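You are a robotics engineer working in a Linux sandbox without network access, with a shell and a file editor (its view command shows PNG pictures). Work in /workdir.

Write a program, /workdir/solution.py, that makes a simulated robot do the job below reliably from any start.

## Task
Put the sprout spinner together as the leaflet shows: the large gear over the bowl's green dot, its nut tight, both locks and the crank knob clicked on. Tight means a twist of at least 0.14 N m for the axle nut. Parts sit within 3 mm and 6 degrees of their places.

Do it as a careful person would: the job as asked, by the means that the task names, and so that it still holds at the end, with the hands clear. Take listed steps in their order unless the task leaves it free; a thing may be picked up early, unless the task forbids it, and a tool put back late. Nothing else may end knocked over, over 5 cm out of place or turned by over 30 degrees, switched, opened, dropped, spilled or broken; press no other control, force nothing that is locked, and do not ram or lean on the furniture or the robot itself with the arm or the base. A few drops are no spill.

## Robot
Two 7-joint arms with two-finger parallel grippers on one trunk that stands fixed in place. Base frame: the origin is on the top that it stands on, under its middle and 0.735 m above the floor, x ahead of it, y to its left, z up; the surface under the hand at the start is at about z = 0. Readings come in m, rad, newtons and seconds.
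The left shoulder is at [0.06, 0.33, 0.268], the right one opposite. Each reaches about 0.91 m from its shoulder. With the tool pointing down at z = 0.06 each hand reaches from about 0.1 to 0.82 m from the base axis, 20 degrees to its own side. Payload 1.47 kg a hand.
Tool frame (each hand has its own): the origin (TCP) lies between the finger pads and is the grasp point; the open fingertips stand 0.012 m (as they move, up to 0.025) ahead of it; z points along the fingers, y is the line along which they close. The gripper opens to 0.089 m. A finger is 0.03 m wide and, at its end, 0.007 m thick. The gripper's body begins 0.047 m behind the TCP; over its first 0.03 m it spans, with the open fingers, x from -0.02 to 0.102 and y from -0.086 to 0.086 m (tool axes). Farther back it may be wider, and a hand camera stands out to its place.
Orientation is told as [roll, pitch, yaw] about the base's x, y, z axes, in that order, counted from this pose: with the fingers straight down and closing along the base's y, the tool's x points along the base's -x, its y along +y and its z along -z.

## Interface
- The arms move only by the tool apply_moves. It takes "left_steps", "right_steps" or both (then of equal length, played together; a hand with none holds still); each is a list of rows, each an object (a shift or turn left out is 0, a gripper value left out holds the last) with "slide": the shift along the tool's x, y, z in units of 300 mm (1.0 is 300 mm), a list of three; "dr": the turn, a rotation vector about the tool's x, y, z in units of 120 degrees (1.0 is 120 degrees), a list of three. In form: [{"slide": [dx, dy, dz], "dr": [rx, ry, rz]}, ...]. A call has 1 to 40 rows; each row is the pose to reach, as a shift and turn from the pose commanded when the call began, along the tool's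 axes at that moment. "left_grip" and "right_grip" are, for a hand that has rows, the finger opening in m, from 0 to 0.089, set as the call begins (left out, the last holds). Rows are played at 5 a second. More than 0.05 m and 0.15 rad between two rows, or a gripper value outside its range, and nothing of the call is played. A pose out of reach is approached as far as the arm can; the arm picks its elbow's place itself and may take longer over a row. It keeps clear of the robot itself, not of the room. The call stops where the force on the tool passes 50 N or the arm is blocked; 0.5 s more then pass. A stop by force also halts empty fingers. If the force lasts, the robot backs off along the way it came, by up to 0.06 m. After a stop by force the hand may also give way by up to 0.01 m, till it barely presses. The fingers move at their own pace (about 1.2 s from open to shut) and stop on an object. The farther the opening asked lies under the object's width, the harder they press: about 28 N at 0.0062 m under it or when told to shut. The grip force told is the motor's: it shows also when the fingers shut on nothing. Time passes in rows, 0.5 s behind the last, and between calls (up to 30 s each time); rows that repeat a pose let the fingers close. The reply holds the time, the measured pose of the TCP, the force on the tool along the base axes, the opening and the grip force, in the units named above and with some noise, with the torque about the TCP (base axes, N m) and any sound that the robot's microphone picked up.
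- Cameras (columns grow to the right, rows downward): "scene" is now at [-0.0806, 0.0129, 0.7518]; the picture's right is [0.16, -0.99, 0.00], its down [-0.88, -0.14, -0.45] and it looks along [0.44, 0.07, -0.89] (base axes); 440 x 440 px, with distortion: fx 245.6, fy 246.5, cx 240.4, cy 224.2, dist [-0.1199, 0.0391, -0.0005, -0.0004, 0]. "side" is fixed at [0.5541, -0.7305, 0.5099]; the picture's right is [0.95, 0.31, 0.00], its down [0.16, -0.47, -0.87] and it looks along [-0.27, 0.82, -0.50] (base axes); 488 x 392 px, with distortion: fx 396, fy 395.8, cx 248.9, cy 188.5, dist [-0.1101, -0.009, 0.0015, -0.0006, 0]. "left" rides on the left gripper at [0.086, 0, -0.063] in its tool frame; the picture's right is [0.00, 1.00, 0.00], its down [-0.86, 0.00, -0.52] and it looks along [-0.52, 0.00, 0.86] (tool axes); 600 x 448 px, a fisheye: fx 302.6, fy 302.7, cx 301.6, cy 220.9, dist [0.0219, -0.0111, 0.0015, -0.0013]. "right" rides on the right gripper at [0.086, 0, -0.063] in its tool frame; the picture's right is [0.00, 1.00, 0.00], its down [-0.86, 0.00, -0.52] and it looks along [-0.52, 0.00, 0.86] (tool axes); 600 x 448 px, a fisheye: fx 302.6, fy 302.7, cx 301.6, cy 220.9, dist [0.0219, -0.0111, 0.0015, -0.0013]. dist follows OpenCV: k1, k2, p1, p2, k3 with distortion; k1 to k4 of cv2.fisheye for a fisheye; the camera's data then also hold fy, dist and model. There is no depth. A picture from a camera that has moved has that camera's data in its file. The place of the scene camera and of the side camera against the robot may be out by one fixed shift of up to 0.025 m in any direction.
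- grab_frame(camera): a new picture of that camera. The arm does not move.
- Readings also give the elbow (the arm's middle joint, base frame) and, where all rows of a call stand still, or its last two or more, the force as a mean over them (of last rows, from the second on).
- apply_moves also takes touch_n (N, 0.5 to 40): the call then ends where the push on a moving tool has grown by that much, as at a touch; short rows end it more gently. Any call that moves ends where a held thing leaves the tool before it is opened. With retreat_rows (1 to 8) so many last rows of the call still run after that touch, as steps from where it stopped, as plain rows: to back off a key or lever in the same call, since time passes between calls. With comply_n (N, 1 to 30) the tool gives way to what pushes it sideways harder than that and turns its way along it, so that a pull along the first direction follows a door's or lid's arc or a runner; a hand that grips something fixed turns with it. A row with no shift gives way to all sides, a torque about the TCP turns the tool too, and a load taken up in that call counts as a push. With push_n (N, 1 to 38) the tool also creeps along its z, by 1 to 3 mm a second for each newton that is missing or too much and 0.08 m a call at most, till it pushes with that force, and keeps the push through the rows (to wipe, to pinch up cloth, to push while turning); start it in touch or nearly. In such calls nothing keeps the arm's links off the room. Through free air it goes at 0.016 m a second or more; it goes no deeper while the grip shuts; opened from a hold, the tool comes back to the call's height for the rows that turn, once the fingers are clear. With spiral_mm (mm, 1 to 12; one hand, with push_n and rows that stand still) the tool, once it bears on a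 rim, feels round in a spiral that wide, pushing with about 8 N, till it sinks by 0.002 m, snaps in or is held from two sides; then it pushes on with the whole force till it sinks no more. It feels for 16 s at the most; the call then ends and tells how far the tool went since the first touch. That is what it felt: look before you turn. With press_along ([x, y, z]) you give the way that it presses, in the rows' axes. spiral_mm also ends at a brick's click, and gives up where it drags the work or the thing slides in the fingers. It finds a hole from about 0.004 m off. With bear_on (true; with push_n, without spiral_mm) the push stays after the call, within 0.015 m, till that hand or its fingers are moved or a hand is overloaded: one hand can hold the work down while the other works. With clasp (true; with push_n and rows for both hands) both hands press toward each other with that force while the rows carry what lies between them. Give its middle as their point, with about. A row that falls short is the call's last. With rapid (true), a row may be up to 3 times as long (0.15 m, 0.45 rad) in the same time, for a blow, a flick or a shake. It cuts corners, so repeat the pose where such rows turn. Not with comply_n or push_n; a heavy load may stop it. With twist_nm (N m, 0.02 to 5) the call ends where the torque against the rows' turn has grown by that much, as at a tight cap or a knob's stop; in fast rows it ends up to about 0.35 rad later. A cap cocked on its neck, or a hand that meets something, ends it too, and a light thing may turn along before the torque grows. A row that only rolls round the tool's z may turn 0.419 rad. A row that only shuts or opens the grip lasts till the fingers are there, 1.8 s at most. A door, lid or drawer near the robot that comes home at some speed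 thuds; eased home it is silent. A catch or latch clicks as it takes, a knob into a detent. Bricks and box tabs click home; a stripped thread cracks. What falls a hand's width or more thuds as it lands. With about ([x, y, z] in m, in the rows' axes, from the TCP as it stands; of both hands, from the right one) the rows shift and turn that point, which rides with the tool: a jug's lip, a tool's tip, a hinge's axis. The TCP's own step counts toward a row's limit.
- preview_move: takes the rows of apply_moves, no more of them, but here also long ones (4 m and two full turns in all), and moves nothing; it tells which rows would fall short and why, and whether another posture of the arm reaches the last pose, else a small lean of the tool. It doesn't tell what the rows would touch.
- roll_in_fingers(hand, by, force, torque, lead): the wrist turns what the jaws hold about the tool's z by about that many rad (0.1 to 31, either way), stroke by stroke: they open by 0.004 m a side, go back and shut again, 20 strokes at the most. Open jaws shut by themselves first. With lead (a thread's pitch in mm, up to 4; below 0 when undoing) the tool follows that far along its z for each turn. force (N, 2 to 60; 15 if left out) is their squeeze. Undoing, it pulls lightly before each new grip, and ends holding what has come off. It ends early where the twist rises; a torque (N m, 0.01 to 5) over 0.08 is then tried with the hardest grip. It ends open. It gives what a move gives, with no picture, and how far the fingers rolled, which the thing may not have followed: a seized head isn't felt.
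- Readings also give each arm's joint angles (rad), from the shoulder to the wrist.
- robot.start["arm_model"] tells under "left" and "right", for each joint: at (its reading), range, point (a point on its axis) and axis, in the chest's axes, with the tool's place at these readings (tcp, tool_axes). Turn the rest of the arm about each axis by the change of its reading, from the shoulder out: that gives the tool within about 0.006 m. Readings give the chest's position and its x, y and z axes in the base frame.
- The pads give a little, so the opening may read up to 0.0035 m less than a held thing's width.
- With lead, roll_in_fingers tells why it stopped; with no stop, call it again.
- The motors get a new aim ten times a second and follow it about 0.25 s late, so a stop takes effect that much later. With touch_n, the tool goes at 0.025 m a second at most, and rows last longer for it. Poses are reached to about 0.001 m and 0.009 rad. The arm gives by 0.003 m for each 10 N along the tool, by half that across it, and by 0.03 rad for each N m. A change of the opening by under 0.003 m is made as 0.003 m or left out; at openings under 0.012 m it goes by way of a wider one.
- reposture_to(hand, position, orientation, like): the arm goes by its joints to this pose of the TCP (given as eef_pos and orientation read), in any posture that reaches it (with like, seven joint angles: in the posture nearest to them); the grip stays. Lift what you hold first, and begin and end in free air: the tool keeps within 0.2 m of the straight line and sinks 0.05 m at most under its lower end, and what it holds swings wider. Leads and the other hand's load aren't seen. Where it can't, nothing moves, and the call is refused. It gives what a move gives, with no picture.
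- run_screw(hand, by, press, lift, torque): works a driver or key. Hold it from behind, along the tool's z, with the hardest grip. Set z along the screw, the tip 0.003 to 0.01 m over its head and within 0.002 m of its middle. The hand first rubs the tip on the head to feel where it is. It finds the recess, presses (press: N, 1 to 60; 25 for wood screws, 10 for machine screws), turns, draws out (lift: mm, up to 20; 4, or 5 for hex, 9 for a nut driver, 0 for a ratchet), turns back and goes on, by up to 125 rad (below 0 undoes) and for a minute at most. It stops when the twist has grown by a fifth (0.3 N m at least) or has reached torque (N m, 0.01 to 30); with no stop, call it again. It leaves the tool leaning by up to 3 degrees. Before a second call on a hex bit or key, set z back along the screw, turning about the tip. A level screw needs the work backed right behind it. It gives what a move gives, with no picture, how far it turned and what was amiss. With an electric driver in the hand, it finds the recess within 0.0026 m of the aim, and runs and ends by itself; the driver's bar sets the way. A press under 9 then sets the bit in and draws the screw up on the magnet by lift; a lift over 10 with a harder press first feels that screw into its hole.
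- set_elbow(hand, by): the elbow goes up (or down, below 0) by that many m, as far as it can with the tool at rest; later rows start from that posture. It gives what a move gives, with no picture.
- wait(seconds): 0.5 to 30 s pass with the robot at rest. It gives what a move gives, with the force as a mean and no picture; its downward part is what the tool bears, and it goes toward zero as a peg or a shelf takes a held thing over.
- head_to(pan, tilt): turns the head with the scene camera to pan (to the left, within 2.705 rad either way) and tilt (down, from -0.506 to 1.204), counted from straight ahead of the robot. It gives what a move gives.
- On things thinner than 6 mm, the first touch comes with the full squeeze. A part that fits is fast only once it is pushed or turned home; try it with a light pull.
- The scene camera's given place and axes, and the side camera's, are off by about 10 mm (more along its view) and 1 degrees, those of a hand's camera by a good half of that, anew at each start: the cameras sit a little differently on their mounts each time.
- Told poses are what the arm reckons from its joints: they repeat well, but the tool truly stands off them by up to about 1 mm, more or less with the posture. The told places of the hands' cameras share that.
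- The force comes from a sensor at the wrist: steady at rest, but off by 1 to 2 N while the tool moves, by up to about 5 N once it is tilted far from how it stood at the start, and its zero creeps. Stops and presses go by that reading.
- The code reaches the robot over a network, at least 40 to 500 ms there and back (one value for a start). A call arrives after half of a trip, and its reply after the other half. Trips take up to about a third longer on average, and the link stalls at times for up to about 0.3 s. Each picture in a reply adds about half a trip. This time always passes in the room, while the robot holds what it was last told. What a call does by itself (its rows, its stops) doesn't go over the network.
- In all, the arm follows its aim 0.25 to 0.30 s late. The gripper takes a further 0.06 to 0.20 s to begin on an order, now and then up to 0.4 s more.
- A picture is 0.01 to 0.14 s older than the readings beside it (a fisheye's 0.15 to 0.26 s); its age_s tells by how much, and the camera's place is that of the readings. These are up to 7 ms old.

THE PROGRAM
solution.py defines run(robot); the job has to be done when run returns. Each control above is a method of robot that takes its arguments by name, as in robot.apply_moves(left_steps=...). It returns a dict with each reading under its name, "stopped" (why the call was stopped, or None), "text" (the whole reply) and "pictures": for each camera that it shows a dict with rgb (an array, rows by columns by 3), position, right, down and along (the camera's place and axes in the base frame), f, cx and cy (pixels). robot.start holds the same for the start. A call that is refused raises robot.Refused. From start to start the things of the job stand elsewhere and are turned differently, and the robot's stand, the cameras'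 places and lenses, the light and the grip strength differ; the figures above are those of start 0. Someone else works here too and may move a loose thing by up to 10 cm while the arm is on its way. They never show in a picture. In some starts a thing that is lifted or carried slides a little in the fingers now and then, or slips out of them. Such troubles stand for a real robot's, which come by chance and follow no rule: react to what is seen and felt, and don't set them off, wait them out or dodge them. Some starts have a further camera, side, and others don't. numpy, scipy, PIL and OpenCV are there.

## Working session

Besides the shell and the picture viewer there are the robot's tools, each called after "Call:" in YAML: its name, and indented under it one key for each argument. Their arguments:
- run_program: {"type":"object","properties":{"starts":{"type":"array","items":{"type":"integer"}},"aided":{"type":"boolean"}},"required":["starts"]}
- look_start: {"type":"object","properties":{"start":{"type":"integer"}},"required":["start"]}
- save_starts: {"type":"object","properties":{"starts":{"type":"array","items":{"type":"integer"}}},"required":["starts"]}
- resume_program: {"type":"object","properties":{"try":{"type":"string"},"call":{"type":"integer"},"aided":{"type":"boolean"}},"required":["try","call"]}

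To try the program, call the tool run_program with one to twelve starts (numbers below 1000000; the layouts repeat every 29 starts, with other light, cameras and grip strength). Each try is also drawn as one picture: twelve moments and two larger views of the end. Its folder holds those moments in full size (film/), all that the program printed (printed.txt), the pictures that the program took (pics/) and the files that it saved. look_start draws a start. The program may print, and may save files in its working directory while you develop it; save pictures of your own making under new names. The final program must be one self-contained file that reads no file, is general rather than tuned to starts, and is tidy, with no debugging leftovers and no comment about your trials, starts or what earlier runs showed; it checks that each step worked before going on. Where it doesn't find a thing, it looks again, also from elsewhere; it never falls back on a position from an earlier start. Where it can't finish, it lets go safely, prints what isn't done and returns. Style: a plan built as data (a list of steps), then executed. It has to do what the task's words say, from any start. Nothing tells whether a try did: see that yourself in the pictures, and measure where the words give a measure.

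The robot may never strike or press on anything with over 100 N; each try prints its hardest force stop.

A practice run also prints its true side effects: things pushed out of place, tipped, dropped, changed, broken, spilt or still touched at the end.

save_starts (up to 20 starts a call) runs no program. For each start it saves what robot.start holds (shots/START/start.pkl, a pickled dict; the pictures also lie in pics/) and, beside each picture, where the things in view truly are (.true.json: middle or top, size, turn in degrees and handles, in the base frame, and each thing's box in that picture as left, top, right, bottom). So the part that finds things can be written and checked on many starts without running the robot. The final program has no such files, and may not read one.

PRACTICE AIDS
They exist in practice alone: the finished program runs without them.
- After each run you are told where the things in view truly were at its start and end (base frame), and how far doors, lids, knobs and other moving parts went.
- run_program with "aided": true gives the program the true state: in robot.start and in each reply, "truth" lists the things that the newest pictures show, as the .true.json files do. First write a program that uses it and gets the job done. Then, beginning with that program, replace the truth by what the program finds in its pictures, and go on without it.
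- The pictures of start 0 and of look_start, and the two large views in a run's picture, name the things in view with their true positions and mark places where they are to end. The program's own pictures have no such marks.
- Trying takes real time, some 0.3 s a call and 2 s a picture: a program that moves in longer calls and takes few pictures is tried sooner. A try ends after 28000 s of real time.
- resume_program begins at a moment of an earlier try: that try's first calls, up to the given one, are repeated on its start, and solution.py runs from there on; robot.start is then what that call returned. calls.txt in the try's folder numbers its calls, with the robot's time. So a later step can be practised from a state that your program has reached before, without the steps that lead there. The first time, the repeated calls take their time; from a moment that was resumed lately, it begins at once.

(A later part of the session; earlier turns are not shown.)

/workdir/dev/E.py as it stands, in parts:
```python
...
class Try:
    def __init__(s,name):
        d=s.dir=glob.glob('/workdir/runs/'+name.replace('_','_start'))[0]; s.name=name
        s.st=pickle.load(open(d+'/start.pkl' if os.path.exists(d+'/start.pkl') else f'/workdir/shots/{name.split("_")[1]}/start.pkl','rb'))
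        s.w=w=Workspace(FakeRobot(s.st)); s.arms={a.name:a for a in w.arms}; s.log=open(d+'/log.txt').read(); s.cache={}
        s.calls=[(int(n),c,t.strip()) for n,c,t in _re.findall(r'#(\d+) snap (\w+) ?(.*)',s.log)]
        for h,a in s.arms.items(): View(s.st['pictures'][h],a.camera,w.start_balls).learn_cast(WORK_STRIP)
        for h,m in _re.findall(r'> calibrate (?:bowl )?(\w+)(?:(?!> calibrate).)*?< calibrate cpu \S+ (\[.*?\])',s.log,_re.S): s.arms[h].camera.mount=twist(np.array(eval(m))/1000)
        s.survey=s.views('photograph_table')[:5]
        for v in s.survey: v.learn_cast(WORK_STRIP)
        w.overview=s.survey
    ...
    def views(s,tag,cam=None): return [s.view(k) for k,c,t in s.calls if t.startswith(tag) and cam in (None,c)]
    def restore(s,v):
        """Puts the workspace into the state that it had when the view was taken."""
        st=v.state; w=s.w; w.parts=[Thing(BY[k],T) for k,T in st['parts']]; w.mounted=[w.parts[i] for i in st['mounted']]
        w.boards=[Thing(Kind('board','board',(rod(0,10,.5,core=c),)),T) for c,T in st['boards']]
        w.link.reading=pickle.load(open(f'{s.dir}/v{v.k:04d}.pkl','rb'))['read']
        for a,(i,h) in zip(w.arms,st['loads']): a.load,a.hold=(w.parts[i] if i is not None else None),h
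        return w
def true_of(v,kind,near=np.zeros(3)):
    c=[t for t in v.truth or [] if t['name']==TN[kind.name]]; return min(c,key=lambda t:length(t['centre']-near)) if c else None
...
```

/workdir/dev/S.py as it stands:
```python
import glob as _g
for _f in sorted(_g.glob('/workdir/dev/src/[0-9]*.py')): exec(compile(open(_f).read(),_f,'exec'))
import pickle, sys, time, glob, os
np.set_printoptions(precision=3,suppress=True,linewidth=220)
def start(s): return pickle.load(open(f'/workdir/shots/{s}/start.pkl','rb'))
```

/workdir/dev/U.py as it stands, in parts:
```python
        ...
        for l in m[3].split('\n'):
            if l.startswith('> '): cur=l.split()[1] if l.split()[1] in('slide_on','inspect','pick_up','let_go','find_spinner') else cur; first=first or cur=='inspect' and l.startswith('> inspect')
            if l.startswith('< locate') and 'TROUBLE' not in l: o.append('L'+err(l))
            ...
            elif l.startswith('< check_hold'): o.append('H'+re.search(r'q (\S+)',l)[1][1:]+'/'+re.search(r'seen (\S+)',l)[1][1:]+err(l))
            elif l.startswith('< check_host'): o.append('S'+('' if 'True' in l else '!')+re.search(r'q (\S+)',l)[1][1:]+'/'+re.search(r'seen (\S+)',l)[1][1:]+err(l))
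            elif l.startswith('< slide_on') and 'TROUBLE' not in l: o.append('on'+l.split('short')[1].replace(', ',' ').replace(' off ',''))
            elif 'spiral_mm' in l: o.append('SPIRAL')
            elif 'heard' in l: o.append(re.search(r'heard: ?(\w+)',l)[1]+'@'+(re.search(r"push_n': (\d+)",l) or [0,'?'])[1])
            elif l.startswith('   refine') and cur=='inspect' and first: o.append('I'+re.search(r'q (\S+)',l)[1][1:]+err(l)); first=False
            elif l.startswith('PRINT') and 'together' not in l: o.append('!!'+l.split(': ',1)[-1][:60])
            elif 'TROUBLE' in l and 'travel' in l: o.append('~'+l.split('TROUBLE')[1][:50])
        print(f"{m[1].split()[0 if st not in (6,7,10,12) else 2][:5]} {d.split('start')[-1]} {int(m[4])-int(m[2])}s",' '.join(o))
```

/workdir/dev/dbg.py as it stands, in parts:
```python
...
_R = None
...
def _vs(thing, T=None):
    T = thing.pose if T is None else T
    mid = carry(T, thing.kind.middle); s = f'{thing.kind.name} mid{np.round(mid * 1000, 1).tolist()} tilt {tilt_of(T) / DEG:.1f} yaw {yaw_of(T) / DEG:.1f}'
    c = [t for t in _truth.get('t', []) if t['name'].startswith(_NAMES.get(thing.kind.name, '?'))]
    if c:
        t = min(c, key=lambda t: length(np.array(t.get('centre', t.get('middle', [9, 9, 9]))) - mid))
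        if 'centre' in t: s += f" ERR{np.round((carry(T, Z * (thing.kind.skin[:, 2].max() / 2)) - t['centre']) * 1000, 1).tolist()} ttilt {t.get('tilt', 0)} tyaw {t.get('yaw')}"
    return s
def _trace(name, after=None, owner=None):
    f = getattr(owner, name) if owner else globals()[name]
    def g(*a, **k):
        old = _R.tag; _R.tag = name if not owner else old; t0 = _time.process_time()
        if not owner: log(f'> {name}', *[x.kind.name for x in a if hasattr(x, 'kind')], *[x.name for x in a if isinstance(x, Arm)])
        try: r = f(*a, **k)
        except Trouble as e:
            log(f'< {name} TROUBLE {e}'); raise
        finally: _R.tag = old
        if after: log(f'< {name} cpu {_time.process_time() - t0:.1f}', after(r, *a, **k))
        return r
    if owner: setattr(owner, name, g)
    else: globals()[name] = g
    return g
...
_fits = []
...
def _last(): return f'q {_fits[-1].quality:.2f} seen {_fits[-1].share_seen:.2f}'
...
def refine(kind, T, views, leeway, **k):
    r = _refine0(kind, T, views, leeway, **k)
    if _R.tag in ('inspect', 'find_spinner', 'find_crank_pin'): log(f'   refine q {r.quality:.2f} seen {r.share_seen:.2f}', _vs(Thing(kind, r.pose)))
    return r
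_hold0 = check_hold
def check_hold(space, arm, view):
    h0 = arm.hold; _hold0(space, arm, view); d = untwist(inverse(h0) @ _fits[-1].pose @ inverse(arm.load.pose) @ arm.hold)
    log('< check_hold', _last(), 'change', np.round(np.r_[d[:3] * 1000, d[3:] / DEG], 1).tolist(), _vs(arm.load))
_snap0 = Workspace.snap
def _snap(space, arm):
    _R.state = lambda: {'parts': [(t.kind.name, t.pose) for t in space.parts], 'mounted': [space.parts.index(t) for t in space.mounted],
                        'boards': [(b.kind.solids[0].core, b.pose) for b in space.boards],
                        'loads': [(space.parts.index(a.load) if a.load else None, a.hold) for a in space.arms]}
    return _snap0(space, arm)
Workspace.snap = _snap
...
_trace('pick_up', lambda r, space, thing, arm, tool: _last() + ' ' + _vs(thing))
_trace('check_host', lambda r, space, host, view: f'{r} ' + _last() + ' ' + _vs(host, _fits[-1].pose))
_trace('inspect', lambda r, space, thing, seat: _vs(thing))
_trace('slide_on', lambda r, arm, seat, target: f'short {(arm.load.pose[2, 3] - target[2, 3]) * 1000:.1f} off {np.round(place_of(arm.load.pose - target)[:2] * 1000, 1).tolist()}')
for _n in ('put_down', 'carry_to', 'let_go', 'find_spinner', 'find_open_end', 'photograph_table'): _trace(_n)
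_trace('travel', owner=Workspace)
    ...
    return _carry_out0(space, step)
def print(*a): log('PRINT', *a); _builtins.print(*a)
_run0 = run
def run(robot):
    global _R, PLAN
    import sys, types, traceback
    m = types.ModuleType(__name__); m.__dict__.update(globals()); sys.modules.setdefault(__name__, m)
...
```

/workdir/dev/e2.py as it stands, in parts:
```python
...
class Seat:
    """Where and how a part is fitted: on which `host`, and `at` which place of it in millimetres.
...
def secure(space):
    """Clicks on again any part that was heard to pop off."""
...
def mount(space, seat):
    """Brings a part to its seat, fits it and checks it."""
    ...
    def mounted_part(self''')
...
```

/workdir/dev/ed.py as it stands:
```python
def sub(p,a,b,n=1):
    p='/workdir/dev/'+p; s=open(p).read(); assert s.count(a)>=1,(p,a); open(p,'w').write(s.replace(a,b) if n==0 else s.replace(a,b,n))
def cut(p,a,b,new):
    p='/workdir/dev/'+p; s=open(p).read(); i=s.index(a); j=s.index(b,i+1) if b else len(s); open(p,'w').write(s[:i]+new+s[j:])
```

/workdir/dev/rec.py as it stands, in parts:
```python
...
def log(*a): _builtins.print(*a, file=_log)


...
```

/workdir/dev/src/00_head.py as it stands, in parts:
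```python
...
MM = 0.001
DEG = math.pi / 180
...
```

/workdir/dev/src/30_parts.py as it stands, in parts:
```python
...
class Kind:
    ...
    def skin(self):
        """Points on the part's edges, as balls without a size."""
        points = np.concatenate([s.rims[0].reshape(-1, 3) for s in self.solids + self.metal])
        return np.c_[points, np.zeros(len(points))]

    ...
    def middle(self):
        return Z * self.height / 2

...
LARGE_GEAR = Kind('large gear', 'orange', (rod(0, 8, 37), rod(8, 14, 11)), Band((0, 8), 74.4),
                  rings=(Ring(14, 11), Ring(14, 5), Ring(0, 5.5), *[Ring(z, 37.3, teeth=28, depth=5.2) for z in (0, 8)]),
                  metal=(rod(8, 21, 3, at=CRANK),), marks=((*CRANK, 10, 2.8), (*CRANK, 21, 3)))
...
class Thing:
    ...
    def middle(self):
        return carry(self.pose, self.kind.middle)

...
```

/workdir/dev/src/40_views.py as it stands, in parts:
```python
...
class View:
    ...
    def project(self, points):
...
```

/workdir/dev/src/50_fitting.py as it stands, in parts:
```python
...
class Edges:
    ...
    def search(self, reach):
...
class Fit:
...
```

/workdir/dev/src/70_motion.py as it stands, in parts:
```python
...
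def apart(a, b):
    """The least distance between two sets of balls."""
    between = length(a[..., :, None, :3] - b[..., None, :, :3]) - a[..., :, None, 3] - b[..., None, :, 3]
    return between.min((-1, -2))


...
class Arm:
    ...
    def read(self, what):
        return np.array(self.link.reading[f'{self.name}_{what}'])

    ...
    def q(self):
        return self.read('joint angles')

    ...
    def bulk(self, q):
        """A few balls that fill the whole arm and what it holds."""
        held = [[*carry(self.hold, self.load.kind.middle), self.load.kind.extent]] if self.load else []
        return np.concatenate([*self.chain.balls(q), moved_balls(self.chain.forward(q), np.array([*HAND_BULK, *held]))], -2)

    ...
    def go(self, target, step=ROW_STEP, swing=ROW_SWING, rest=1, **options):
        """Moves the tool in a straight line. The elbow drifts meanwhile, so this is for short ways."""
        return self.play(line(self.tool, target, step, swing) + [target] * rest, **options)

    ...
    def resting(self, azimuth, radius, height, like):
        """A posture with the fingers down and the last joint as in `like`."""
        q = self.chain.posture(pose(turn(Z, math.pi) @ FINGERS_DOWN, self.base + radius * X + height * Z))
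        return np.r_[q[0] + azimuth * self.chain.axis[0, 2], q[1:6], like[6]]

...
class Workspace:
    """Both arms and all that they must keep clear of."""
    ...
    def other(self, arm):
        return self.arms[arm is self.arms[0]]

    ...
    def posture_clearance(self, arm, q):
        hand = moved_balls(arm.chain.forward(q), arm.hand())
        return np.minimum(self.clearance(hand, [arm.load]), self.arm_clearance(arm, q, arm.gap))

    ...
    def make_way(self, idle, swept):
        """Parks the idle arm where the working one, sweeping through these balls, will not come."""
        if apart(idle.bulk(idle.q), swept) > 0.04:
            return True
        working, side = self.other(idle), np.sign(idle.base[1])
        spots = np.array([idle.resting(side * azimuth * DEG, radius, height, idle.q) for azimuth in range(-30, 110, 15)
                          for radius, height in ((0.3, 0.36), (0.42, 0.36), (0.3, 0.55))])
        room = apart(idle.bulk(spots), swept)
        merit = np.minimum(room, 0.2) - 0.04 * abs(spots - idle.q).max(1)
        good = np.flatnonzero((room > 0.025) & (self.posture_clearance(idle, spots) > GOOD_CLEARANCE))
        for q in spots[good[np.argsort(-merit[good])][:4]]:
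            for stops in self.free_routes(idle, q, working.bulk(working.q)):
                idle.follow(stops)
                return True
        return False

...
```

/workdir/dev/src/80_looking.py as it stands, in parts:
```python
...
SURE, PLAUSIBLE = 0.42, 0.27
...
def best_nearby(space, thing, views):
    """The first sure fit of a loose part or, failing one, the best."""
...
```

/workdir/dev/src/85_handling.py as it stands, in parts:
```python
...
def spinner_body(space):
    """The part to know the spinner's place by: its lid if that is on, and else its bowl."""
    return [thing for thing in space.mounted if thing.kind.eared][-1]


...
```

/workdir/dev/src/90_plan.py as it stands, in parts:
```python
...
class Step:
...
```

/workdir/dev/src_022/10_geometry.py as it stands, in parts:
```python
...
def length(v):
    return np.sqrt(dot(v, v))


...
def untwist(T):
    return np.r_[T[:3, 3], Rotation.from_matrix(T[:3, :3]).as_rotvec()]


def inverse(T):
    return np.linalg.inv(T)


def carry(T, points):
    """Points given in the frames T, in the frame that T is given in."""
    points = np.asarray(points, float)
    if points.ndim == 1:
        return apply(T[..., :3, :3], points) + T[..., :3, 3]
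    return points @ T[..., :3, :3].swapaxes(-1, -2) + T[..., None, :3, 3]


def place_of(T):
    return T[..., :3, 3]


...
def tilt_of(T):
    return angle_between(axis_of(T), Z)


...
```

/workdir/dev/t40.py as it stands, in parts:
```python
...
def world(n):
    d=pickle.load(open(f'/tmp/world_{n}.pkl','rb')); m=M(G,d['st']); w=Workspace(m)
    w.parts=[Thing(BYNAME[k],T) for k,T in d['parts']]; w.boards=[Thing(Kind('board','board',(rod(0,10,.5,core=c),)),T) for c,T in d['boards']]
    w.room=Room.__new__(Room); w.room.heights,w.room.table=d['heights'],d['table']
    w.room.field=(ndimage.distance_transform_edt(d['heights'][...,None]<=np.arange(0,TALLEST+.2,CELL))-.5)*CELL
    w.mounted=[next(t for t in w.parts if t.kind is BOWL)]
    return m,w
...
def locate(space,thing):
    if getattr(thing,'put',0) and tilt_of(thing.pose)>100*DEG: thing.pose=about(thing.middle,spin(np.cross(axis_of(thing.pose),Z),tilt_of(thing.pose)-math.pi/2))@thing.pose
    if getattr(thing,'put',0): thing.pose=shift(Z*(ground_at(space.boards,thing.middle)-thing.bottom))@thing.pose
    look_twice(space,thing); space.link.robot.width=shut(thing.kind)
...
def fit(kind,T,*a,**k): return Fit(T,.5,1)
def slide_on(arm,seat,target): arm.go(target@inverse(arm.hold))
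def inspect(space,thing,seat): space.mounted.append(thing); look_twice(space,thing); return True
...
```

```bash
cd /workdir/dev; cat > e1.py <<'EOF'
from ed import *
cut('dbg.py','_hold0 = check_hold','_snap0 =','''_hold0 = check_hold
def check_hold(arm, view):
    h0 = arm.hold; _hold0(arm, view); d = untwist(inverse(h0) @ arm.hold)
    log('< check_hold', f'q {_fits[-2].quality:.2f} seen {_fits[-2].share_seen:.2f} far {_fits[-1].quality:.2f}', 'change', np.round(np.r_[d[:3] * 1000, d[3:] / DEG], 1).tolist(), _vs(arm.load))
_marks0 = mark_evidence
def mark_evidence(kind, T, views):
    r = _marks0(kind, T, views)
    if _R.tag == 'find_crank_pin': log('   marks', np.round(np.sort(r[1])[-3:], 2).tolist())
    return r
''')
sub('dbg.py',"_trace('check_host', lambda r, space, host, view: f'{r} ' + _last() + ' ' + _vs(host, _fits[-1].pose))",
"_trace('check_spinner', lambda r, space, view: f'{r} ' + _last() + ' ' + _vs(spinner_body(space), _fits[-1].pose))\n"
"_trace('find_crank_pin', lambda r, space: _vs(space.mounted_part(LARGE_GEAR)))\n"
"_trace('calibrate_cameras', lambda r, space: f'{np.round(space.arms[0].camera.offset * 1000, 2).tolist()}')")
sub('dbg.py',"f'short {(arm.load","f'{r} short {(arm.load")
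sub('dbg.py',"'find_open_end', 'photograph_table')","'find_open_end', 'photograph_table', 'push_with_fingertips', 'lift_clear', 'give_up', 'recognise_aloft')")
sub('dbg.py',"""            log(f'< {name} TROUBLE {e}'); raise
""","""            log(f'< {name} TROUBLE {e}'); raise
""")
sub('dbg.py',"def print(*a): log('PRINT', *a); _builtins.print(*a)","""def print(*a):
    import sys, traceback
    log('PRINT', *a); _builtins.print(*a); e = sys.exc_info()[1]
    if e is not None and not isinstance(e, Trouble): log('CRASH', traceback.format_exc()); _builtins.print('CRASH', traceback.format_exc(limit=-2))
PLAN = [Step(s.text, globals()[s.action.__name__] if s.action.__name__ != 'g' else s.action, s.arguments) for s in PLAN]""")
sub('dbg.py',"    if owner: setattr(owner, name, g)","    g.__name__ = name\n    if owner: setattr(owner, name, g)")
sub('dbg.py',"'loads': [(space.parts.index(a.load) if a.load else None, a.hold) for a in space.arms]}","'loads': [(space.parts.index(a.load) if a.load else None, a.hold) for a in space.arms],\n                        'offsets': [a.camera.offset for a in space.arms], 'fallen': [t.fallen for t in space.parts]}")
sub('U.py',"elif l.startswith('< check_host')","elif l.startswith('< check_spinner')")
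sub('U.py',"o.append('on'+l.split('short')[1]","o.append(('on' if 'True' in l else 'NOT')+l.split('short')[1]")
sub('U.py',"elif 'spiral_mm' in l: o.append('SPIRAL')","elif 'spiral_mm' in l: o.append('SPIRAL'+('-snap' if 'snap' in l else ''))\n            elif l.startswith('< find_crank_pin') and 'TROUBLE' not in l: o.append('P'+re.search(r' yaw (\\S+)',l)[1]+'/'+(re.search(r'tyaw (\\S+)',l) or [0,'?'])[1])\n            elif l.startswith(('> push_with','> find_spinner','> recognise_aloft','> photograph')): o.append(l.split()[1].upper()[:9])\n            elif l.startswith('CRASH'): o.append('CRASH')")
sub('U.py',"if l.startswith('> '): cur=","if l.startswith('> '): cur=")
sub('U.py',"m[1].split()[0 if st not in (6,7,10,12) else 2][:5]","['','','','bask','disc','lid','lock1','lock2','sgear','lgear','nut','knob','end'][st]")
sub('U.py',"elif l.startswith('   refine') and cur=='inspect' and first","elif l.startswith('   refine') and cur=='inspect' and first")
sub('E.py',"        for a,(i,h) in zip(w.arms,st['loads']):","        for t,f in zip(w.parts,st.get('fallen',[])): t.fallen=f\n        for a,(i,h) in zip(w.arms,st['loads']):")
sub('E.py',"        s.survey=s.views(","        o=_re.findall(r'< calibrate_cameras cpu \\S+ (\\[.*?\\])',s.log)\n        if o: w.arms[0].camera.offset=np.array(eval(o[-1]))/1000; w.arms[1].camera.offset=-w.arms[0].camera.offset\n        s.survey=s.views(")
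sub('t40.py',"arm.go(target@inverse(arm.hold))","arm.go(target@inverse(arm.hold)); return True\ndef secure(space): pass\ndef refine(kind,T,*a,**k): return Fit(T,.5,1)\ndef mark_evidence(*a): return None,np.array([0,1,3.])")
sub('t40.py',"tilt_of(thing.pose)>100*DEG:","tilt_of(thing.pose)>113*DEG:")
EOF
python e1.py; cat D.py mock.py | head -80; cd /workdir; time python dev/t40.py 0 3
```

```text
from S import *
from mont import mont
RUNS={int(d.split('start')[-1]):d for d in sorted(glob.glob('/workdir/runs/017_*')+glob.glob('/workdir/runs/020_*')+glob.glob('/workdir/runs/021_*')+glob.glob('/workdir/runs/022_*')) if os.path.exists(d+'/truth.pkl')}
class FakeRobot:
    Refused=Exception
    def __init__(s,st): s.start=st
class Run:
    def __init__(s,n):
        d=s.dir=RUNS[n] if isinstance(n,int) else '/workdir/runs/'+n; s.n=n; s.st=pickle.load(open(d+'/start.pkl','rb'))
        s.truth=pickle.load(open(d+'/truth.pkl','rb')) if os.path.exists(d+'/truth.pkl') else None
        s.w=w=Workspace(FakeRobot(s.st)); s.cams={a.name:a.camera for a in w.arms}; s.arms={a.name:a for a in w.arms}
        s.first={k:View(p,s.cams.get(k) or Camera(),w.robot_balls()) for k,p in s.st['pictures'].items()}
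        for v in s.first.values(): v.learn_cast(WORK_STRIP)
        s.raw={int(f[-8:-4]):pickle.load(open(f,'rb')) for f in sorted(glob.glob(d+'/v*.pkl'))}; s.cache={}
        s.survey=s.views('survey')
        for v in s.survey: v.learn_cast(WORK_STRIP)
    def view(s,k):
        if k not in s.cache:
            x=s.raw[k]; s.w.link.reading=x['read']; v=View(x['pic'],s.cams.get(x['cam']) or Camera(),s.w.robot_balls())
            v.truth,v.tag,v.cam,v.k,v.tool=x['truth'],x['tag'],x['cam'],k,s.arms[x['cam']].tool if x['cam'] in s.arms else None; s.cache[k]=v
        return s.cache[k]
    def views(s,tag,cam=None): return [s.view(k) for k,x in s.raw.items() if x['tag'].startswith(tag) and cam in (None,x['cam'])]
    def tags(s): return list(dict.fromkeys(x['tag'] for x in s.raw.values()))
    def true(s,name): return s.truth[name]
def bgr(v): return np.ascontiguousarray(v.rgb[:,:,::-1])
def show_room(r,k=2):
    im=cv2.applyColorMap(np.uint8(np.clip(r.heights/.35,0,1)*255),cv2.COLORMAP_VIRIDIS); im[r.table]=(120,160,200)
    return cv2.resize(im[::-1,::-1][:110],None,fx=k,fy=k,interpolation=cv2.INTER_NEAREST)
def draw(v,kind,T,size=460,half=None,gam=.7,extra=None,edges=True):
    c=v.project(carry(T,kind.middle)); half=half or max(kind.extent*v.scale(carry(T,kind.middle))*1.25,20); k=size/2/half
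    M=np.array([[k,0,size/2-k*c[0]],[0,k,size/2-k*c[1]]])
    im=cv2.warpAffine(v.rgb[:,:,::-1],M,(size,size),flags=cv2.INTER_CUBIC).astype(np.float32)
    im=np.ascontiguousarray((255*np.clip(im/max(np.percentile(im,99.5),1),0,1)**gam).astype(np.uint8))
    e=Edges(kind,T,v,2)
    if len(e.points) and edges:
        e.search(2)
        for p,m,o in zip(e.uv,e.match,e.outer):
            q=M@np.r_[p,1]; cv2.circle(im,tuple(int(x*16) for x in q),20,(0,255,0) if m>.3 else (255,0,255),-1,cv2.LINE_AA,4)
    for s in kind.metal*edges:
        for p in v.project(carry(T,s.rims[0].reshape(-1,3))):
            q=M@np.r_[p,1]; cv2.circle(im,tuple(int(x*16) for x in q),12,(255,255,0),-1,cv2.LINE_AA,4)
    if extra: cv2.putText(im,extra,(3,size-6),0,.42,(0,255,255),1,cv2.LINE_AA)
    return im
def tpose(t,kind):
    c=np.array(t['centre']); return pose(turn(Z,t['yaw']*DEG),[c[0],c[1],t['foot_top_z'][0]])
def calibrate(r,verbose=False):
    T=tpose(r.true('spinner bowl')[0],BOWL); out={}
    for h in r.cams:
        vs=r.views('calib',h)+[v for v in r.survey if v.cam==h]; r.cams[h].mount=pose()
        f=fit(BOWL,T,vs,np.array([5*MM,5*MM,1e-5,1e-5,1e-5,.05]),(16,12,8,6,5,3,2,2,1.5),camera=r.cams[h]); out[h]=f
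        if verbose: print(r.n,h,len(vs),'err',((place_of(f.pose)-place_of(T))*1000).round(1),round((yaw_of(f.pose)-yaw_of(T))/DEG,1),'mount',(untwist(r.cams[h].mount)*1000).round(1),'q',round(f.quality,2))
    return out
def calibrated(n):
    r=Run(n); f=f'/tmp/cal_{n}.pkl'
    if not os.path.exists(f): calibrate(r); pickle.dump({h:c.mount for h,c in r.cams.items()},open(f,'wb'))
    for h,m in pickle.load(open(f,'rb')).items(): r.cams[h].mount=m
    for v in r.cache.values(): v.mask_robot()
    return r
"""Kinematic stand-in for the robot: plays rows with a nominal-posture IK, returns the start pictures."""
import numpy as np, pickle
class Refused(Exception): pass
class Mock:
    Refused=Refused
    def __init__(s,G,st):
        s.G=G; s.start=st; s.r={k:v for k,v in st.items() if k not in('pictures','arm_model')}; s.t=0
        s.c={h:G['Chain'](st['arm_model'][h],st['chest position'],st['chest axes']) for h in('left','right')}
        s.lens={h:np.linalg.inv(s.tool(h))@G['told_frame'](st['pictures'][h]) for h in s.c}
    def tool(s,h):
        G=s.G; return G['pose'](G['Rotation'].from_euler('xyz',s.r[h+'_orientation']).as_matrix()@G['FINGERS_DOWN'],s.r[h+'_eef_pos'])
    def preview_move(s,**k): return {'text':'every row is in reach'}
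    def apply_moves(s,**k):
        G=s.G; s.r=dict(s.r)
        for h in s.c:
            if h+'_steps' not in k: continue
            T0=s.tool(h); q=np.array(s.r[h+'_joint angles']); last=np.zeros(6); rows=k[h+'_steps']; assert 1<=len(rows)<=40
            for row in rows:
                v=np.r_[np.array(row['slide'])*.3,np.array(row['dr'])*np.radians(120)]
                if np.linalg.norm((v-last)[:3])>.05 or np.linalg.norm((v-last)[3:])>.15: raise Refused(f'row too long {v-last}')
                last=v; T=T0@G['twist'](v); q2=s.c[h].posture(T); q=q if q2 is None else q2
            s.r[h+'_joint angles']=q.tolist(); s.r[h+'_eef_pos']=T[:3,3].tolist(); s.r[h+'_orientation']=G['Rotation'].from_matrix(T[:3,:3]@G['FINGERS_DOWN']).as_euler('xyz').tolist()
0 sim 382 cpu 18 baske:l a7 u-1 d5 t8 | drive:l a-0 u0 d12 t0 | lid:l a-0 u0 d11 t0 | lock:r a-30 u10 d5 t30 | lock:l a-30 u11 d2 t30 | small:r a15 u3 d4 t15 | large:l a0 u-0 d1 t0 | nut:r a0 u-0 d12 t0 | knob:r a-120 u9 d4 t30 RELAY90 | knob:r a-30 u-11 d6 t60 setbacks 0
3 sim 386 cpu 10 baske:r a8 u-1 d5 t7 | drive:l a-7 u0 d12 t3 | lid:r a0 u-0 d11 t0 | lock:r a-15 u-8 d-0 t15 | lock:r a-15 u7 d2 t15 | small:r a-15 u-5 d4 t15 | large:r a37 u-13 d1 t27 | nut:r a-30 u-0 d7 t30 RELAY0 | nut:l a0 u-0 d12 t0 | knob:r a-45 u-9 d3 t45 setbacks 0
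real	0m28.830s
user	0m31.957s
sys	0m0.511s
```

```bash
cd /workdir; ls /tmp/world_*.pkl | tr '\n' ' '; (timeout 550 python dev/t40.py 1 2 4 5 6 7 9 > /tmp/o1.txt 2>&1 &) ; timeout 550 python dev/t40.py 11 12 16 17 22 23 > /tmp/o2.txt 2>&1; sleep 20; cat /tmp/o1.txt /tmp/o2.txt | sed 's/baske:.*lid:/lid:/' | cut -c1-520
```

```text
/tmp/world_0.pkl /tmp/world_1.pkl /tmp/world_11.pkl /tmp/world_12.pkl /tmp/world_16.pkl /tmp/world_17.pkl /tmp/world_2.pkl /tmp/world_22.pkl /tmp/world_23.pkl /tmp/world_3.pkl /tmp/world_4.pkl /tmp/world_5.pkl /tmp/world_6.pkl /tmp/world_7.pkl /tmp/world_9.pkl /workdir/dev/src/70_motion.py:41: UserWarning: Gimbal lock detected. Setting third angle to zero since it is not possible to uniquely determine all angles.
  reply = getattr(self.robot, control)(**arguments)
1 sim 389 cpu 25 lid:r a0 u-0 d11 t5 | lock:r a-15 u-0 d2 t15 | lock:r a-0 u0 d6 t0 | small:l a15 u3 d4 t15 | large:r a-15 u12 d0 t15 | nut:r a-30 u0 d7 t30 RELAY0 [5s] | nut:r a-0 u0 d12 t0 | knob:r a60 u9 d4 t30 setbacks 0
2 sim 471 cpu 27 lid:r a-0 u-0 d11 t0 | lock:l a-30 u10 d4 t30 | lock:r a-30 u11 d2 t30 | small:r a-15 u-3 d4 t16 | large:l a30 u-13 d1 t21 | nut:r a-135 u-11 d3 t45 RELAY115 [4s] | nut:r a60 u1 d3 t30 RELAY0 [3s] | nut:r a-0 u0 d12 t0 | knob:l a-105 u3 d4 t15 RELAY90 | knob:l a-75 u-3 d3 t15 setbacks 0
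4 sim 396 cpu 19 lid:r a0 u-0 d11 t0 | lock:r a0 u-0 d6 t0 | lock:r a0 u-0 d6 t0 | small:l a15 u5 d5 t15 | large:r a30 u-13 d2 t22 | nut:r a-15 u-0 d10 t15 RELAY0 | nut:l a0 u-0 d12 t0 | knob:r a-90 u-0 d5 t0 setbacks 0
5 sim 358 cpu 14 lid:r a-0 u-0 d11 t0 | lock:r a-30 u11 d2 t30 | lock:r a0 u-0 d6 t0 | small:l a15 u5 d5 t15 | large:r a-38 u13 d1 t29 | nut:r a-0 u0 d12 t0 | knob:r a75 u3 d4 t18 setbacks 0
Traceback (most recent call last):
  File "/workdir/dev/t40.py", line 62, in <module>
    object.__setattr__(s2,'site',seat.site); mount(w,s2); break
                                             ~~~~~^^^^^^
  File "/workdir/dev/src/85_handling.py", line 323, in mount
    arm = fetch(space, seat)
  File "/workdir/dev/src/85_handling.py", line 299, in fetch
    put_down(space, arm, site)
    ~~~~~~~~^^^^^^^^^^^^^^^^^^
  File "/workdir/dev/t40.py", line 30, in put_down
    def put_down(space,arm,site): arm.load.put=1; pd(space,arm,site)
                                                  ~~^^^^^^^^^^^^^^^^
  File "/workdir/dev/src/85_handling.py", line 113, in put_down
    target = carry_to(space, arm, site)
  File "/workdir/dev/src/85_handling.py", line 100, in carry_to
    space.reach_best([(arm, above, costs)], then=lambda tool: [shift(-site.lift * Z) @ tool, backed(tool)])
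    ~~~~~~~~~~~~~~~~^^^^^^^^^^^^^^^^^^^^^^^^^^^^^^^^^^^^^^^^^^^^^^^^^^^^^^^^^^^^^^^^^^^^^^^^^^^^^^^^^^^^^^^
  File "/workdir/dev/src/70_motion.py", line 332, in reach_best
    raise Blocked('no arm gets to where it is needed')
Blocked: no arm gets to where it is needed

During handling of the above exception, another exception occurred:

Traceback (most recent call last):
  File "/workdir/dev/t40.py", line 64, in <module>
    OUT.append(f'!!{e}'); recover(w)
                          ~~~~~~~^^^
  File "/workdir/dev/src/85_handling.py", line 346, in recover
    put_down(space, arm, min(resting_sites(space, arm.load),
    ~~~~~~~~^^^^^^^^^^^^^^^^^^^^^^^^^^^^^^^^^^^^^^^^^^^^^^^^
  File "/workdir/dev/t40.py", line 30, in put_down
    def put_down(space,arm,site): arm.load.put=1; pd(space,arm,site)
                                                  ~~^^^^^^^^^^^^^^^^
  File "/workdir/dev/src/85_handling.py", line 113, in put_down
    target = carry_to(space, arm, site)
  File "/workdir/dev/src/85_handling.py", line 100, in carry_to
    space.reach_best([(arm, above, costs)], then=lambda tool: [shift(-site.lift * Z) @ tool, backed(tool)])
    ~~~~~~~~~~~~~~~~^^^^^^^^^^^^^^^^^^^^^^^^^^^^^^^^^^^^^^^^^^^^^^^^^^^^^^^^^^^^^^^^^^^^^^^^^^^^^^^^^^^^^^^
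  File "/workdir/dev/src/70_motion.py", line 332, in reach_best
    raise Blocked('no arm gets to where it is needed')
Blocked: no arm gets to where it is needed
/workdir/dev/src/70_motion.py:41: UserWarning: Gimbal lock detected. Setting third angle to zero since it is not possible to uniquely determine all angles.
  reply = getattr(self.robot, control)(**arguments)
11 sim 377 cpu 24 lid:r a0 u-0 d11 t0 | lock:l a-30 u11 d2 t34 | lock:r a-30 u10 d4 t30 | small:l a15 u5 d4 t9 | large:r a38 u-13 d1 t29 | nut:r a-15 u-8 d10 t15 RELAY0 [4s] | nut:l a-0 u-0 d12 t0 | knob:l a-60 u-9 d4 t30 setbacks 2
12 sim 370 cpu 18 lid:l a-0 u-0 d11 t0 | lock:l a0 u0 d6 t0 | lock:l a-90 u11 d6 t0 RELAY90 | lock:l a-45 u-8 d1 t45 | small:l a-30 u7 d2 t29 | large:l a-15 u12 d1 t15 | nut:l a-0 u0 d12 t0 | knob:l a-75 u-3 d3 t15 setbacks 0
16 sim 452 cpu 27 lid:r a0 u0 d11 t0 | lock:r a-75 u8 d1 t15 | lock:r a-30 u10 d4 t30 | small:r a-15 u-5 d5 t15 | large:r a-30 u13 d2 t23 | nut:r a-135 u-11 d3 t45 RELAY115 [4s] | nut:r a-105 u-0 d5 t15 RELAY90 | nut:r a60 u-1 d2 t30 RELAY0 | nut:r a0 u-0 d12 t0 | knob:r a-45 u-9 d3 t45 setbacks 0
17 sim 420 cpu 21 lid:r a-0 u0 d11 t0 | lock:r a-30 u11 d2 t30 | lock:l a0 u0 d6 t0 | small:l a15 u5 d4 t15 | large:r a0 u-0 d1 t0 | nut:r a-30 u-0 d7 t30 RELAY0 [3s] | nut:l a-0 u0 d12 t0 | knob:r a-105 u3 d3 t15 RELAY90 | knob:r a-75 u-3 d3 t15 setbacks 0
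22 sim 467 cpu 24 lid:r a-0 u-0 d11 t0 | lock:r a-15 u-0 d2 t15 | lock:l a-120 u6 d1 t20 RELAY90 [5s] | lock:r a90 u-9 d6 t0 | small:l a15 u5 d4 t15 | large:r a0 u0 d1 t0 | nut:r a-30 u-7 d5 t30 RELAY0 | nut:l a-0 u-0 d12 t0 | knob:r a75 u3 d4 t15 RELAY90 | knob:r a-45 u-9 d3 t45 setbacks 0
23 sim 355 cpu 14 lid:r a-0 u-0 d11 t0 | lock:r a0 u-0 d6 t0 | lock:r a90 u-11 d5 t0 | small:l a15 u5 d4 t15 | large:r a-37 u13 d1 t28 | nut:r a-0 u0 d12 t1 | knob:r a-105 u3 d4 t15 RELAY90 | knob:r a-30 u-11 d6 t60 setbacks 0
```

```bash
cd /workdir; V=1 timeout 550 python dev/t40.py 6 2>&1 | grep -v "^ *File\|~~~\|\^^^" | cut -c1-330 | head -24; cat dev/t44.py
```

```text
/workdir/dev/src/70_motion.py:41: UserWarning: Gimbal lock detected. Setting third angle to zero since it is not possible to uniquely determine all angles.
  reply = getattr(self.robot, control)(**arguments)
travel failed the left arm has no free way ['knob:l a150 u-11 d6 t49 RELAY90'] load knob [ 1.23  1.04  0.    1.06  0.98  1.14 -1.92] [ 1.12  1.11  0.    1.04 -1.67  0.29  1.84] ends [0.02 0.05]
  routes [-13   9   2   9   4  10  -6  -6  -6  -6 -20   8 -12 -29 -12 -29 -25   5 -54 -34 -54 -34 -46 -34 -59 -39 -59 -39 -46 -27 -60 -60 -60 -60 -60 -61]
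travel failed the left arm has no free way ['knob:l a150 u-11 d6 t49 RELAY90'] load knob [ 1.23  1.04  0.    1.06  0.98  1.14 -1.92] [ 1.12  1.11  0.    1.04 -1.67  0.29  1.84] ends [0.02 0.05]
  routes [-13   9   2   9   4  10  -6  -6  -6  -6 -20   8 -12 -29 -12 -29 -25   5 -54 -34 -54 -34 -46 -34 -59 -39 -59 -39 -46 -27 -60 -60 -60 -60 -60 -61]
travel failed the left arm has no free way ['knob:l a150 u-11 d6 t49 RELAY90'] load knob [ 1.23  1.04  0.    1.06  0.98  1.14 -1.92] [ 1.12  1.11  0.    1.04 -1.67  0.29  1.84] ends [0.02 0.05]
  routes [-13   9   2   9   4  10  -6  -6  -6  -6 -20   8 -12 -29 -12 -29 -25   5 -54 -34 -54 -34 -46 -34 -59 -39 -59 -39 -46 -27 -60 -60 -60 -60 -60 -61]
travel failed the left arm has no free way ['knob:l a150 u-11 d6 t49 RELAY90'] load knob [ 1.23  1.04  0.    1.06  0.98  1.14 -1.92] [ 1.12  1.11  0.    1.04 -1.67  0.29  1.84] ends [0.02 0.05]
  routes [-13   9   2   9   4  10  -6  -6  -6  -6 -20   8 -12 -29 -12 -29 -25   5 -54 -34 -54 -34 -46 -34 -59 -39 -59 -39 -46 -27 -60 -60 -60 -60 -60 -61]
travel failed the left arm has no free way ['!!no arm gets to where it is needed'] load knob [ 1.22  0.92  0.    1.05  0.93  1.22 -1.81] [ 1.05  1.02  0.    1.18  1.66  0.45 -1.95] ends [0.011 0.045]
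  routes [ 80  80  44  44   4   8   0   1   0   1 -17   8 -22 -24 -22 -24 -24  -9 -34 -34 -34 -34 -46 -34 -37 -39 -37 -39 -46 -27 -61 -61 -61 -61 -61 -61]
travel failed the left arm has no free way ['!!no arm gets to where it is needed'] load knob [ 1.22  0.92  0.    1.05  0.93  1.22 -1.81] [ 1.05  1.02  0.    1.18  1.66  0.45 -1.95] ends [0.011 0.045]
  routes [ 80  80  44  44   4   8   0   1   0   1 -17   8 -22 -24 -22 -24 -24  -9 -34 -34 -34 -34 -46 -34 -37 -39 -37 -39 -46 -27 -61 -61 -61 -61 -61 -61]
travel failed the left arm has no free way ['!!no arm gets to where it is needed'] load knob [ 1.22  0.92  0.    1.05  0.93  1.22 -1.81] [ 1.05  1.02  0.    1.18  1.66  0.45 -1.95] ends [0.011 0.045]
  routes [ 80  80  44  44   4   8   0   1   0   1 -17   8 -22 -24 -22 -24 -24  -9 -34 -34 -34 -34 -46 -34 -37 -39 -37 -39 -46 -27 -61 -61 -61 -61 -61 -61]
travel failed the left arm has no free way ['!!no arm gets to where it is needed'] load knob [ 1.22  0.92  0.    1.05  0.93  1.22 -1.81] [ 1.05  1.02  0.    1.18  1.66  0.45 -1.95] ends [0.011 0.045]
  routes [ 80  80  44  44   4   8   0   1   0   1 -17   8 -22 -24 -22 -24 -24  -9 -34 -34 -34 -34 -46 -34 -37 -39 -37 -39 -46 -27 -61 -61 -61 -61 -61 -61]
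Traceback (most recent call last):
import sys; args=sys.argv[1:]; sys.argv=sys.argv[:1]; __name__='x'
exec(open('/workdir/dev/t40.py').read())
n,upto=int(args[0]),int(args[1])
m,w=world(n); OUT=[]
for step in PLAN[3:upto]:
    seat=step.arguments[0]; th=next_part(w,seat.kind,place_of(seat.pose(w))); th.pose=shift(-seat.travel*MM*Z)@seat.pose(w); w.mounted.append(th)
seat=PLAN[upto].arguments[0]; s2=Seat(seat.kind,seat.host,seat.at,seat.heights,rest,seat.sweep,seat.travel); object.__setattr__(s2,'site',seat.site)
try: mount(w,s2)
except Trouble: traceback.print_exc(limit=-4)
print(OUT)
```

```bash
cd /workdir; timeout 550 python dev/t40.py 7 9 2>&1 | sed 's/baske:.*lid:/lid:/' | cut -c1-520 | tail -3
```

```text
  reply = getattr(self.robot, control)(**arguments)
7 sim 381 cpu 27 lid:r a0 u-0 d11 t0 [3s] | lock:r a-30 u10 d5 t30 | lock:l a-105 u5 d4 t17 RELAY90 | lock:l a90 u-8 d5 t0 | small:l a-30 u-1 d2 t1 | large:r a15 u-12 d1 t10 | nut:l a-0 u-0 d11 t2 | knob:r a60 u9 d4 t30 setbacks 0
9 sim 376 cpu 15 lid:r a0 u-0 d11 t0 | lock:r a-15 u0 d2 t15 | lock:l a30 u-11 d2 t33 | small:l a-15 u-5 d4 t15 | large:l a45 u-13 d1 t33 | nut:r a-30 u-0 d7 t30 RELAY0 | nut:l a-0 u0 d12 t0 | knob:r a75 u3 d3 t15 setbacks 0
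```

```bash
cd /workdir; cat > dev/t45.py <<'EOF'
import sys; args=sys.argv[1:]; sys.argv=sys.argv[:1]; __name__='x'
exec(open('/workdir/dev/t40.py').read())
mw=Workspace.make_way
def make_way(s,idle,swept):
    r=mw(s,idle,swept)
    if not r:
        side=np.sign(idle.base[1])
        spots = np.array([idle.resting(side * azimuth * DEG, radius, height, idle.q) for azimuth in range(-30, 110, 15) for radius, height in ((0.3, 0.36), (0.42, 0.36), (0.3, 0.55))])
        print('now',apart(idle.bulk(idle.q),swept).round(3),idle.q.round(2),'room',(apart(idle.bulk(spots), swept)*1000).round().astype(int).reshape(-1,3).max(1),'clear',(s.posture_clearance(idle,spots)*1000).round().astype(int).reshape(-1,3).max(1), place_of(s.other(idle).tool))
    return r
Workspace.make_way=make_way
m,w=world(6); OUT=[]
print([(t.kind.name,t.middle.round(3)) for t in w.parts])
for step in [s for s in PLAN if s.action is mount]:
    seat=step.arguments[0]; s2=Seat(seat.kind,seat.host,seat.at,seat.heights,rest,seat.sweep,seat.travel); object.__setattr__(s2,'site',seat.site)
    try: mount(w,s2)
    except Trouble as e: print(e); break
print(OUT, [place_of(t).round(3) for a,t in w.setbacks])
EOF
timeout 550 python dev/t45.py 2>&1 | cut -c1-700 | tail -9
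```

```text
now -0.074 [-0.26 -0.19  0.    1.87 -0.    1.47  0.05] room [ 13  10  17  22  22  10  -3 -14 -22 -25] clear [ 80  80  80  80  80  62   3 -19 -19 -19] [ 0.149 -0.389  0.083]
now -0.073 [-0.26 -0.19  0.    1.87 -0.    1.47  0.05] room [ 12   5  15  22  22  10  -3 -14 -22 -25] clear [ 80  80  80  80  80  62   3 -19 -19 -19] [ 0.149 -0.389  0.083]
now 0.022 [-0.26 -0.19  0.    1.87 -0.    1.47  0.05] room [ 22  22  22  22  22  10  -3 -14 -22 -25] clear [ 80  80  80  80  80  62   3 -19 -19 -19] [ 0.149 -0.389  0.083]
now 0.022 [-0.26 -0.19  0.    1.87 -0.    1.47  0.05] room [ 22  22  22  22  22  10  -3 -14 -22 -25] clear [ 80  80  80  80  80  62   3 -19 -19 -19] [ 0.149 -0.389  0.083]
now 0.022 [-0.26 -0.19  0.    1.87 -0.    1.47  0.05] room [ 22  22  22  22  22  10  -3 -14 -22 -25] clear [ 80  80  80  80  80  62   3 -19 -19 -19] [ 0.149 -0.389  0.083]
now 0.022 [-0.26 -0.19  0.    1.87 -0.    1.47  0.05] room [ 22  22  22  22  22  10  -3 -14 -22 -25] clear [ 80  80  80  80  80  62   3 -19 -19 -19] [ 0.149 -0.389  0.083]
now -0.035 [-0.26 -0.19  0.    1.87 -0.    1.47  0.05] room [ 17  17  22  22  22  10  -3 -14 -22 -25] clear [ 80  80  80  80  80  62   3 -19 -19 -19] [ 0.149 -0.389  0.083]
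no arm gets to where it is needed
['baske:r a15 u-4 d3 t15', 'drive:l a-0 u-0 d12 t0', 'lid:r a-0 u0 d11 t0', 'lock:r a-90 u8 d5 t0 RELAY90 [3s]', 'lock:r a90 u-11 d6 t0', 'lock:l a-15 u-0 d2 t15', 'small:l a-15 u-5 d4 t15', 'large:r a-22 u12 d1 t22', 'nut:r a-30 u-7 d5 t30 RELAY0 [4s]', 'nut:r a-0 u0 d12 t0', 'knob:l a150 u-11 d6 t49 RELAY90'] [array([ 0.419, -0.419,  0.089]), array([ 0.419, -0.419,  0.089]), array([ 0.419, -0.419,  0.089]), array([ 0.419, -0.419,  0.089])]
```

```bash
cd /workdir; cat > dev/e1.py <<'EOF'
from ed import *
sub('src/70_motion.py',"(room > 0.025) &","(room > 5 * MM) &")
EOF
(cd dev; python e1.py); timeout 550 python dev/t40.py 6 2>&1 | sed 's/baske:.*lid:/lid:/' | cut -c1-520 | tail -1
cat > dev/t58.py <<'EOF'
from E import *
for name in sys.argv[1:]:
    r=Try(name); vs=r.views('locate')
    # replay best_nearby on the pairs of locate views
    out=[]
    for a,b in zip(vs,vs[1:]):
        if a.state['mounted']!=b.state['mounted'] or not a.state['mounted']: continue
        w=r.restore(a); 
        th=min(w.loose,key=lambda t:length(a.project(t.middle)-[a.lens['cx'],a.lens['cy']]))
        if length(b.project(th.middle)-[b.lens['cx'],b.lens['cy']])>60: continue
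        t0=time.time(); f=best_nearby(w,th,[a])
        if f.quality>PLAUSIBLE: th.pose=f.pose
        g=best_nearby(w,th,[a,b]); t=true_of(b,th.kind,th.middle)
        e=(carry(g.pose, Z * (th.kind.skin[:, 2].max() / 2)) - t['centre'])*1000 if t else np.zeros(3)
        out.append(f'{th.kind.name[:5]} {f.quality:.2f}/{g.quality:.2f} e{length(e):.1f} t{tilt_of(g.pose)/DEG:.0f}/{t.get("tilt",0) if t else "?"} {time.time()-t0:.0f}s')
    print(name,' | '.join(out))
EOF
cd dev; (python t58.py 022_0 022_1 022_3 > /tmp/o1.txt 2>&1 &); python t58.py 022_4 022_7 022_12; sleep 25; cat /tmp/o1.txt
```

```text
6 sim 487 cpu 29 lid:r a-0 u0 d11 t0 | lock:r a-90 u8 d5 t0 RELAY90 | lock:r a90 u-11 d6 t0 | lock:l a-15 u-0 d2 t15 | small:l a-15 u-5 d4 t15 | large:r a-22 u12 d1 t22 | nut:r a-30 u-7 d5 t30 RELAY0 | nut:r a-0 u0 d12 t0 | knob:l a150 u-11 d6 t49 RELAY90 | knob:r a75 u3 d4 t15 setbacks 0
022_4 baske 0.58/0.58 e0.4 t0/0 1s | drive 0.71/0.59 e1.5 t7/7 1s | lid 0.56/0.61 e0.9 t0/0 1s | lock 0.72/0.71 e0.8 t0/0 1s
022_7 drive 0.77/0.80 e0.7 t0/0 1s | lid 0.62/0.66 e0.8 t0/0 1s | lid 0.49/0.63 e1.1 t0/0 0s | lock 0.78/0.74 e0.5 t0/0 1s | lock 0.76/0.71 e0.4 t0/0 1s | small 0.44/0.44 e0.6 t28/29 3s | small 0.54/0.40 e1.0 t112/112 2sTraceback (most recent call last):
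  File "/workdir/dev/t58.py", line 11, in <module>
    t0=time.time(); f=best_nearby(w,th,[a])
                      ~~~~~~~~~~~^^^^^^^^^^
  File "/workdir/dev/src/80_looking.py", line 181, in best_nearby
    for found in fits_nearby(space, thing, views):
                 ~~~~~~~~~~~^^^^^^^^^^^^^^^^^^^^^
  File "/workdir/dev/src/80_looking.py", line 162, in fits_nearby
    yield refine(kind, thing.pose, [view_of(space, thing, view) for view in views], slack(3, 4, 8, 10))
                                    ~~~~~~~^^^^^^^^^^^^^^^^^^^^
  File "/workdir/dev/src/80_looking.py", line 40, in view_of
    below = space.mounted * space.on_spinner(thing) + [thing]
            ~~~~~~~~~~~~~~^~~~~~~~~~~~~~~~~~~~~~~~~
TypeError: can't multiply sequence by non-int of type 'numpy.bool'
```

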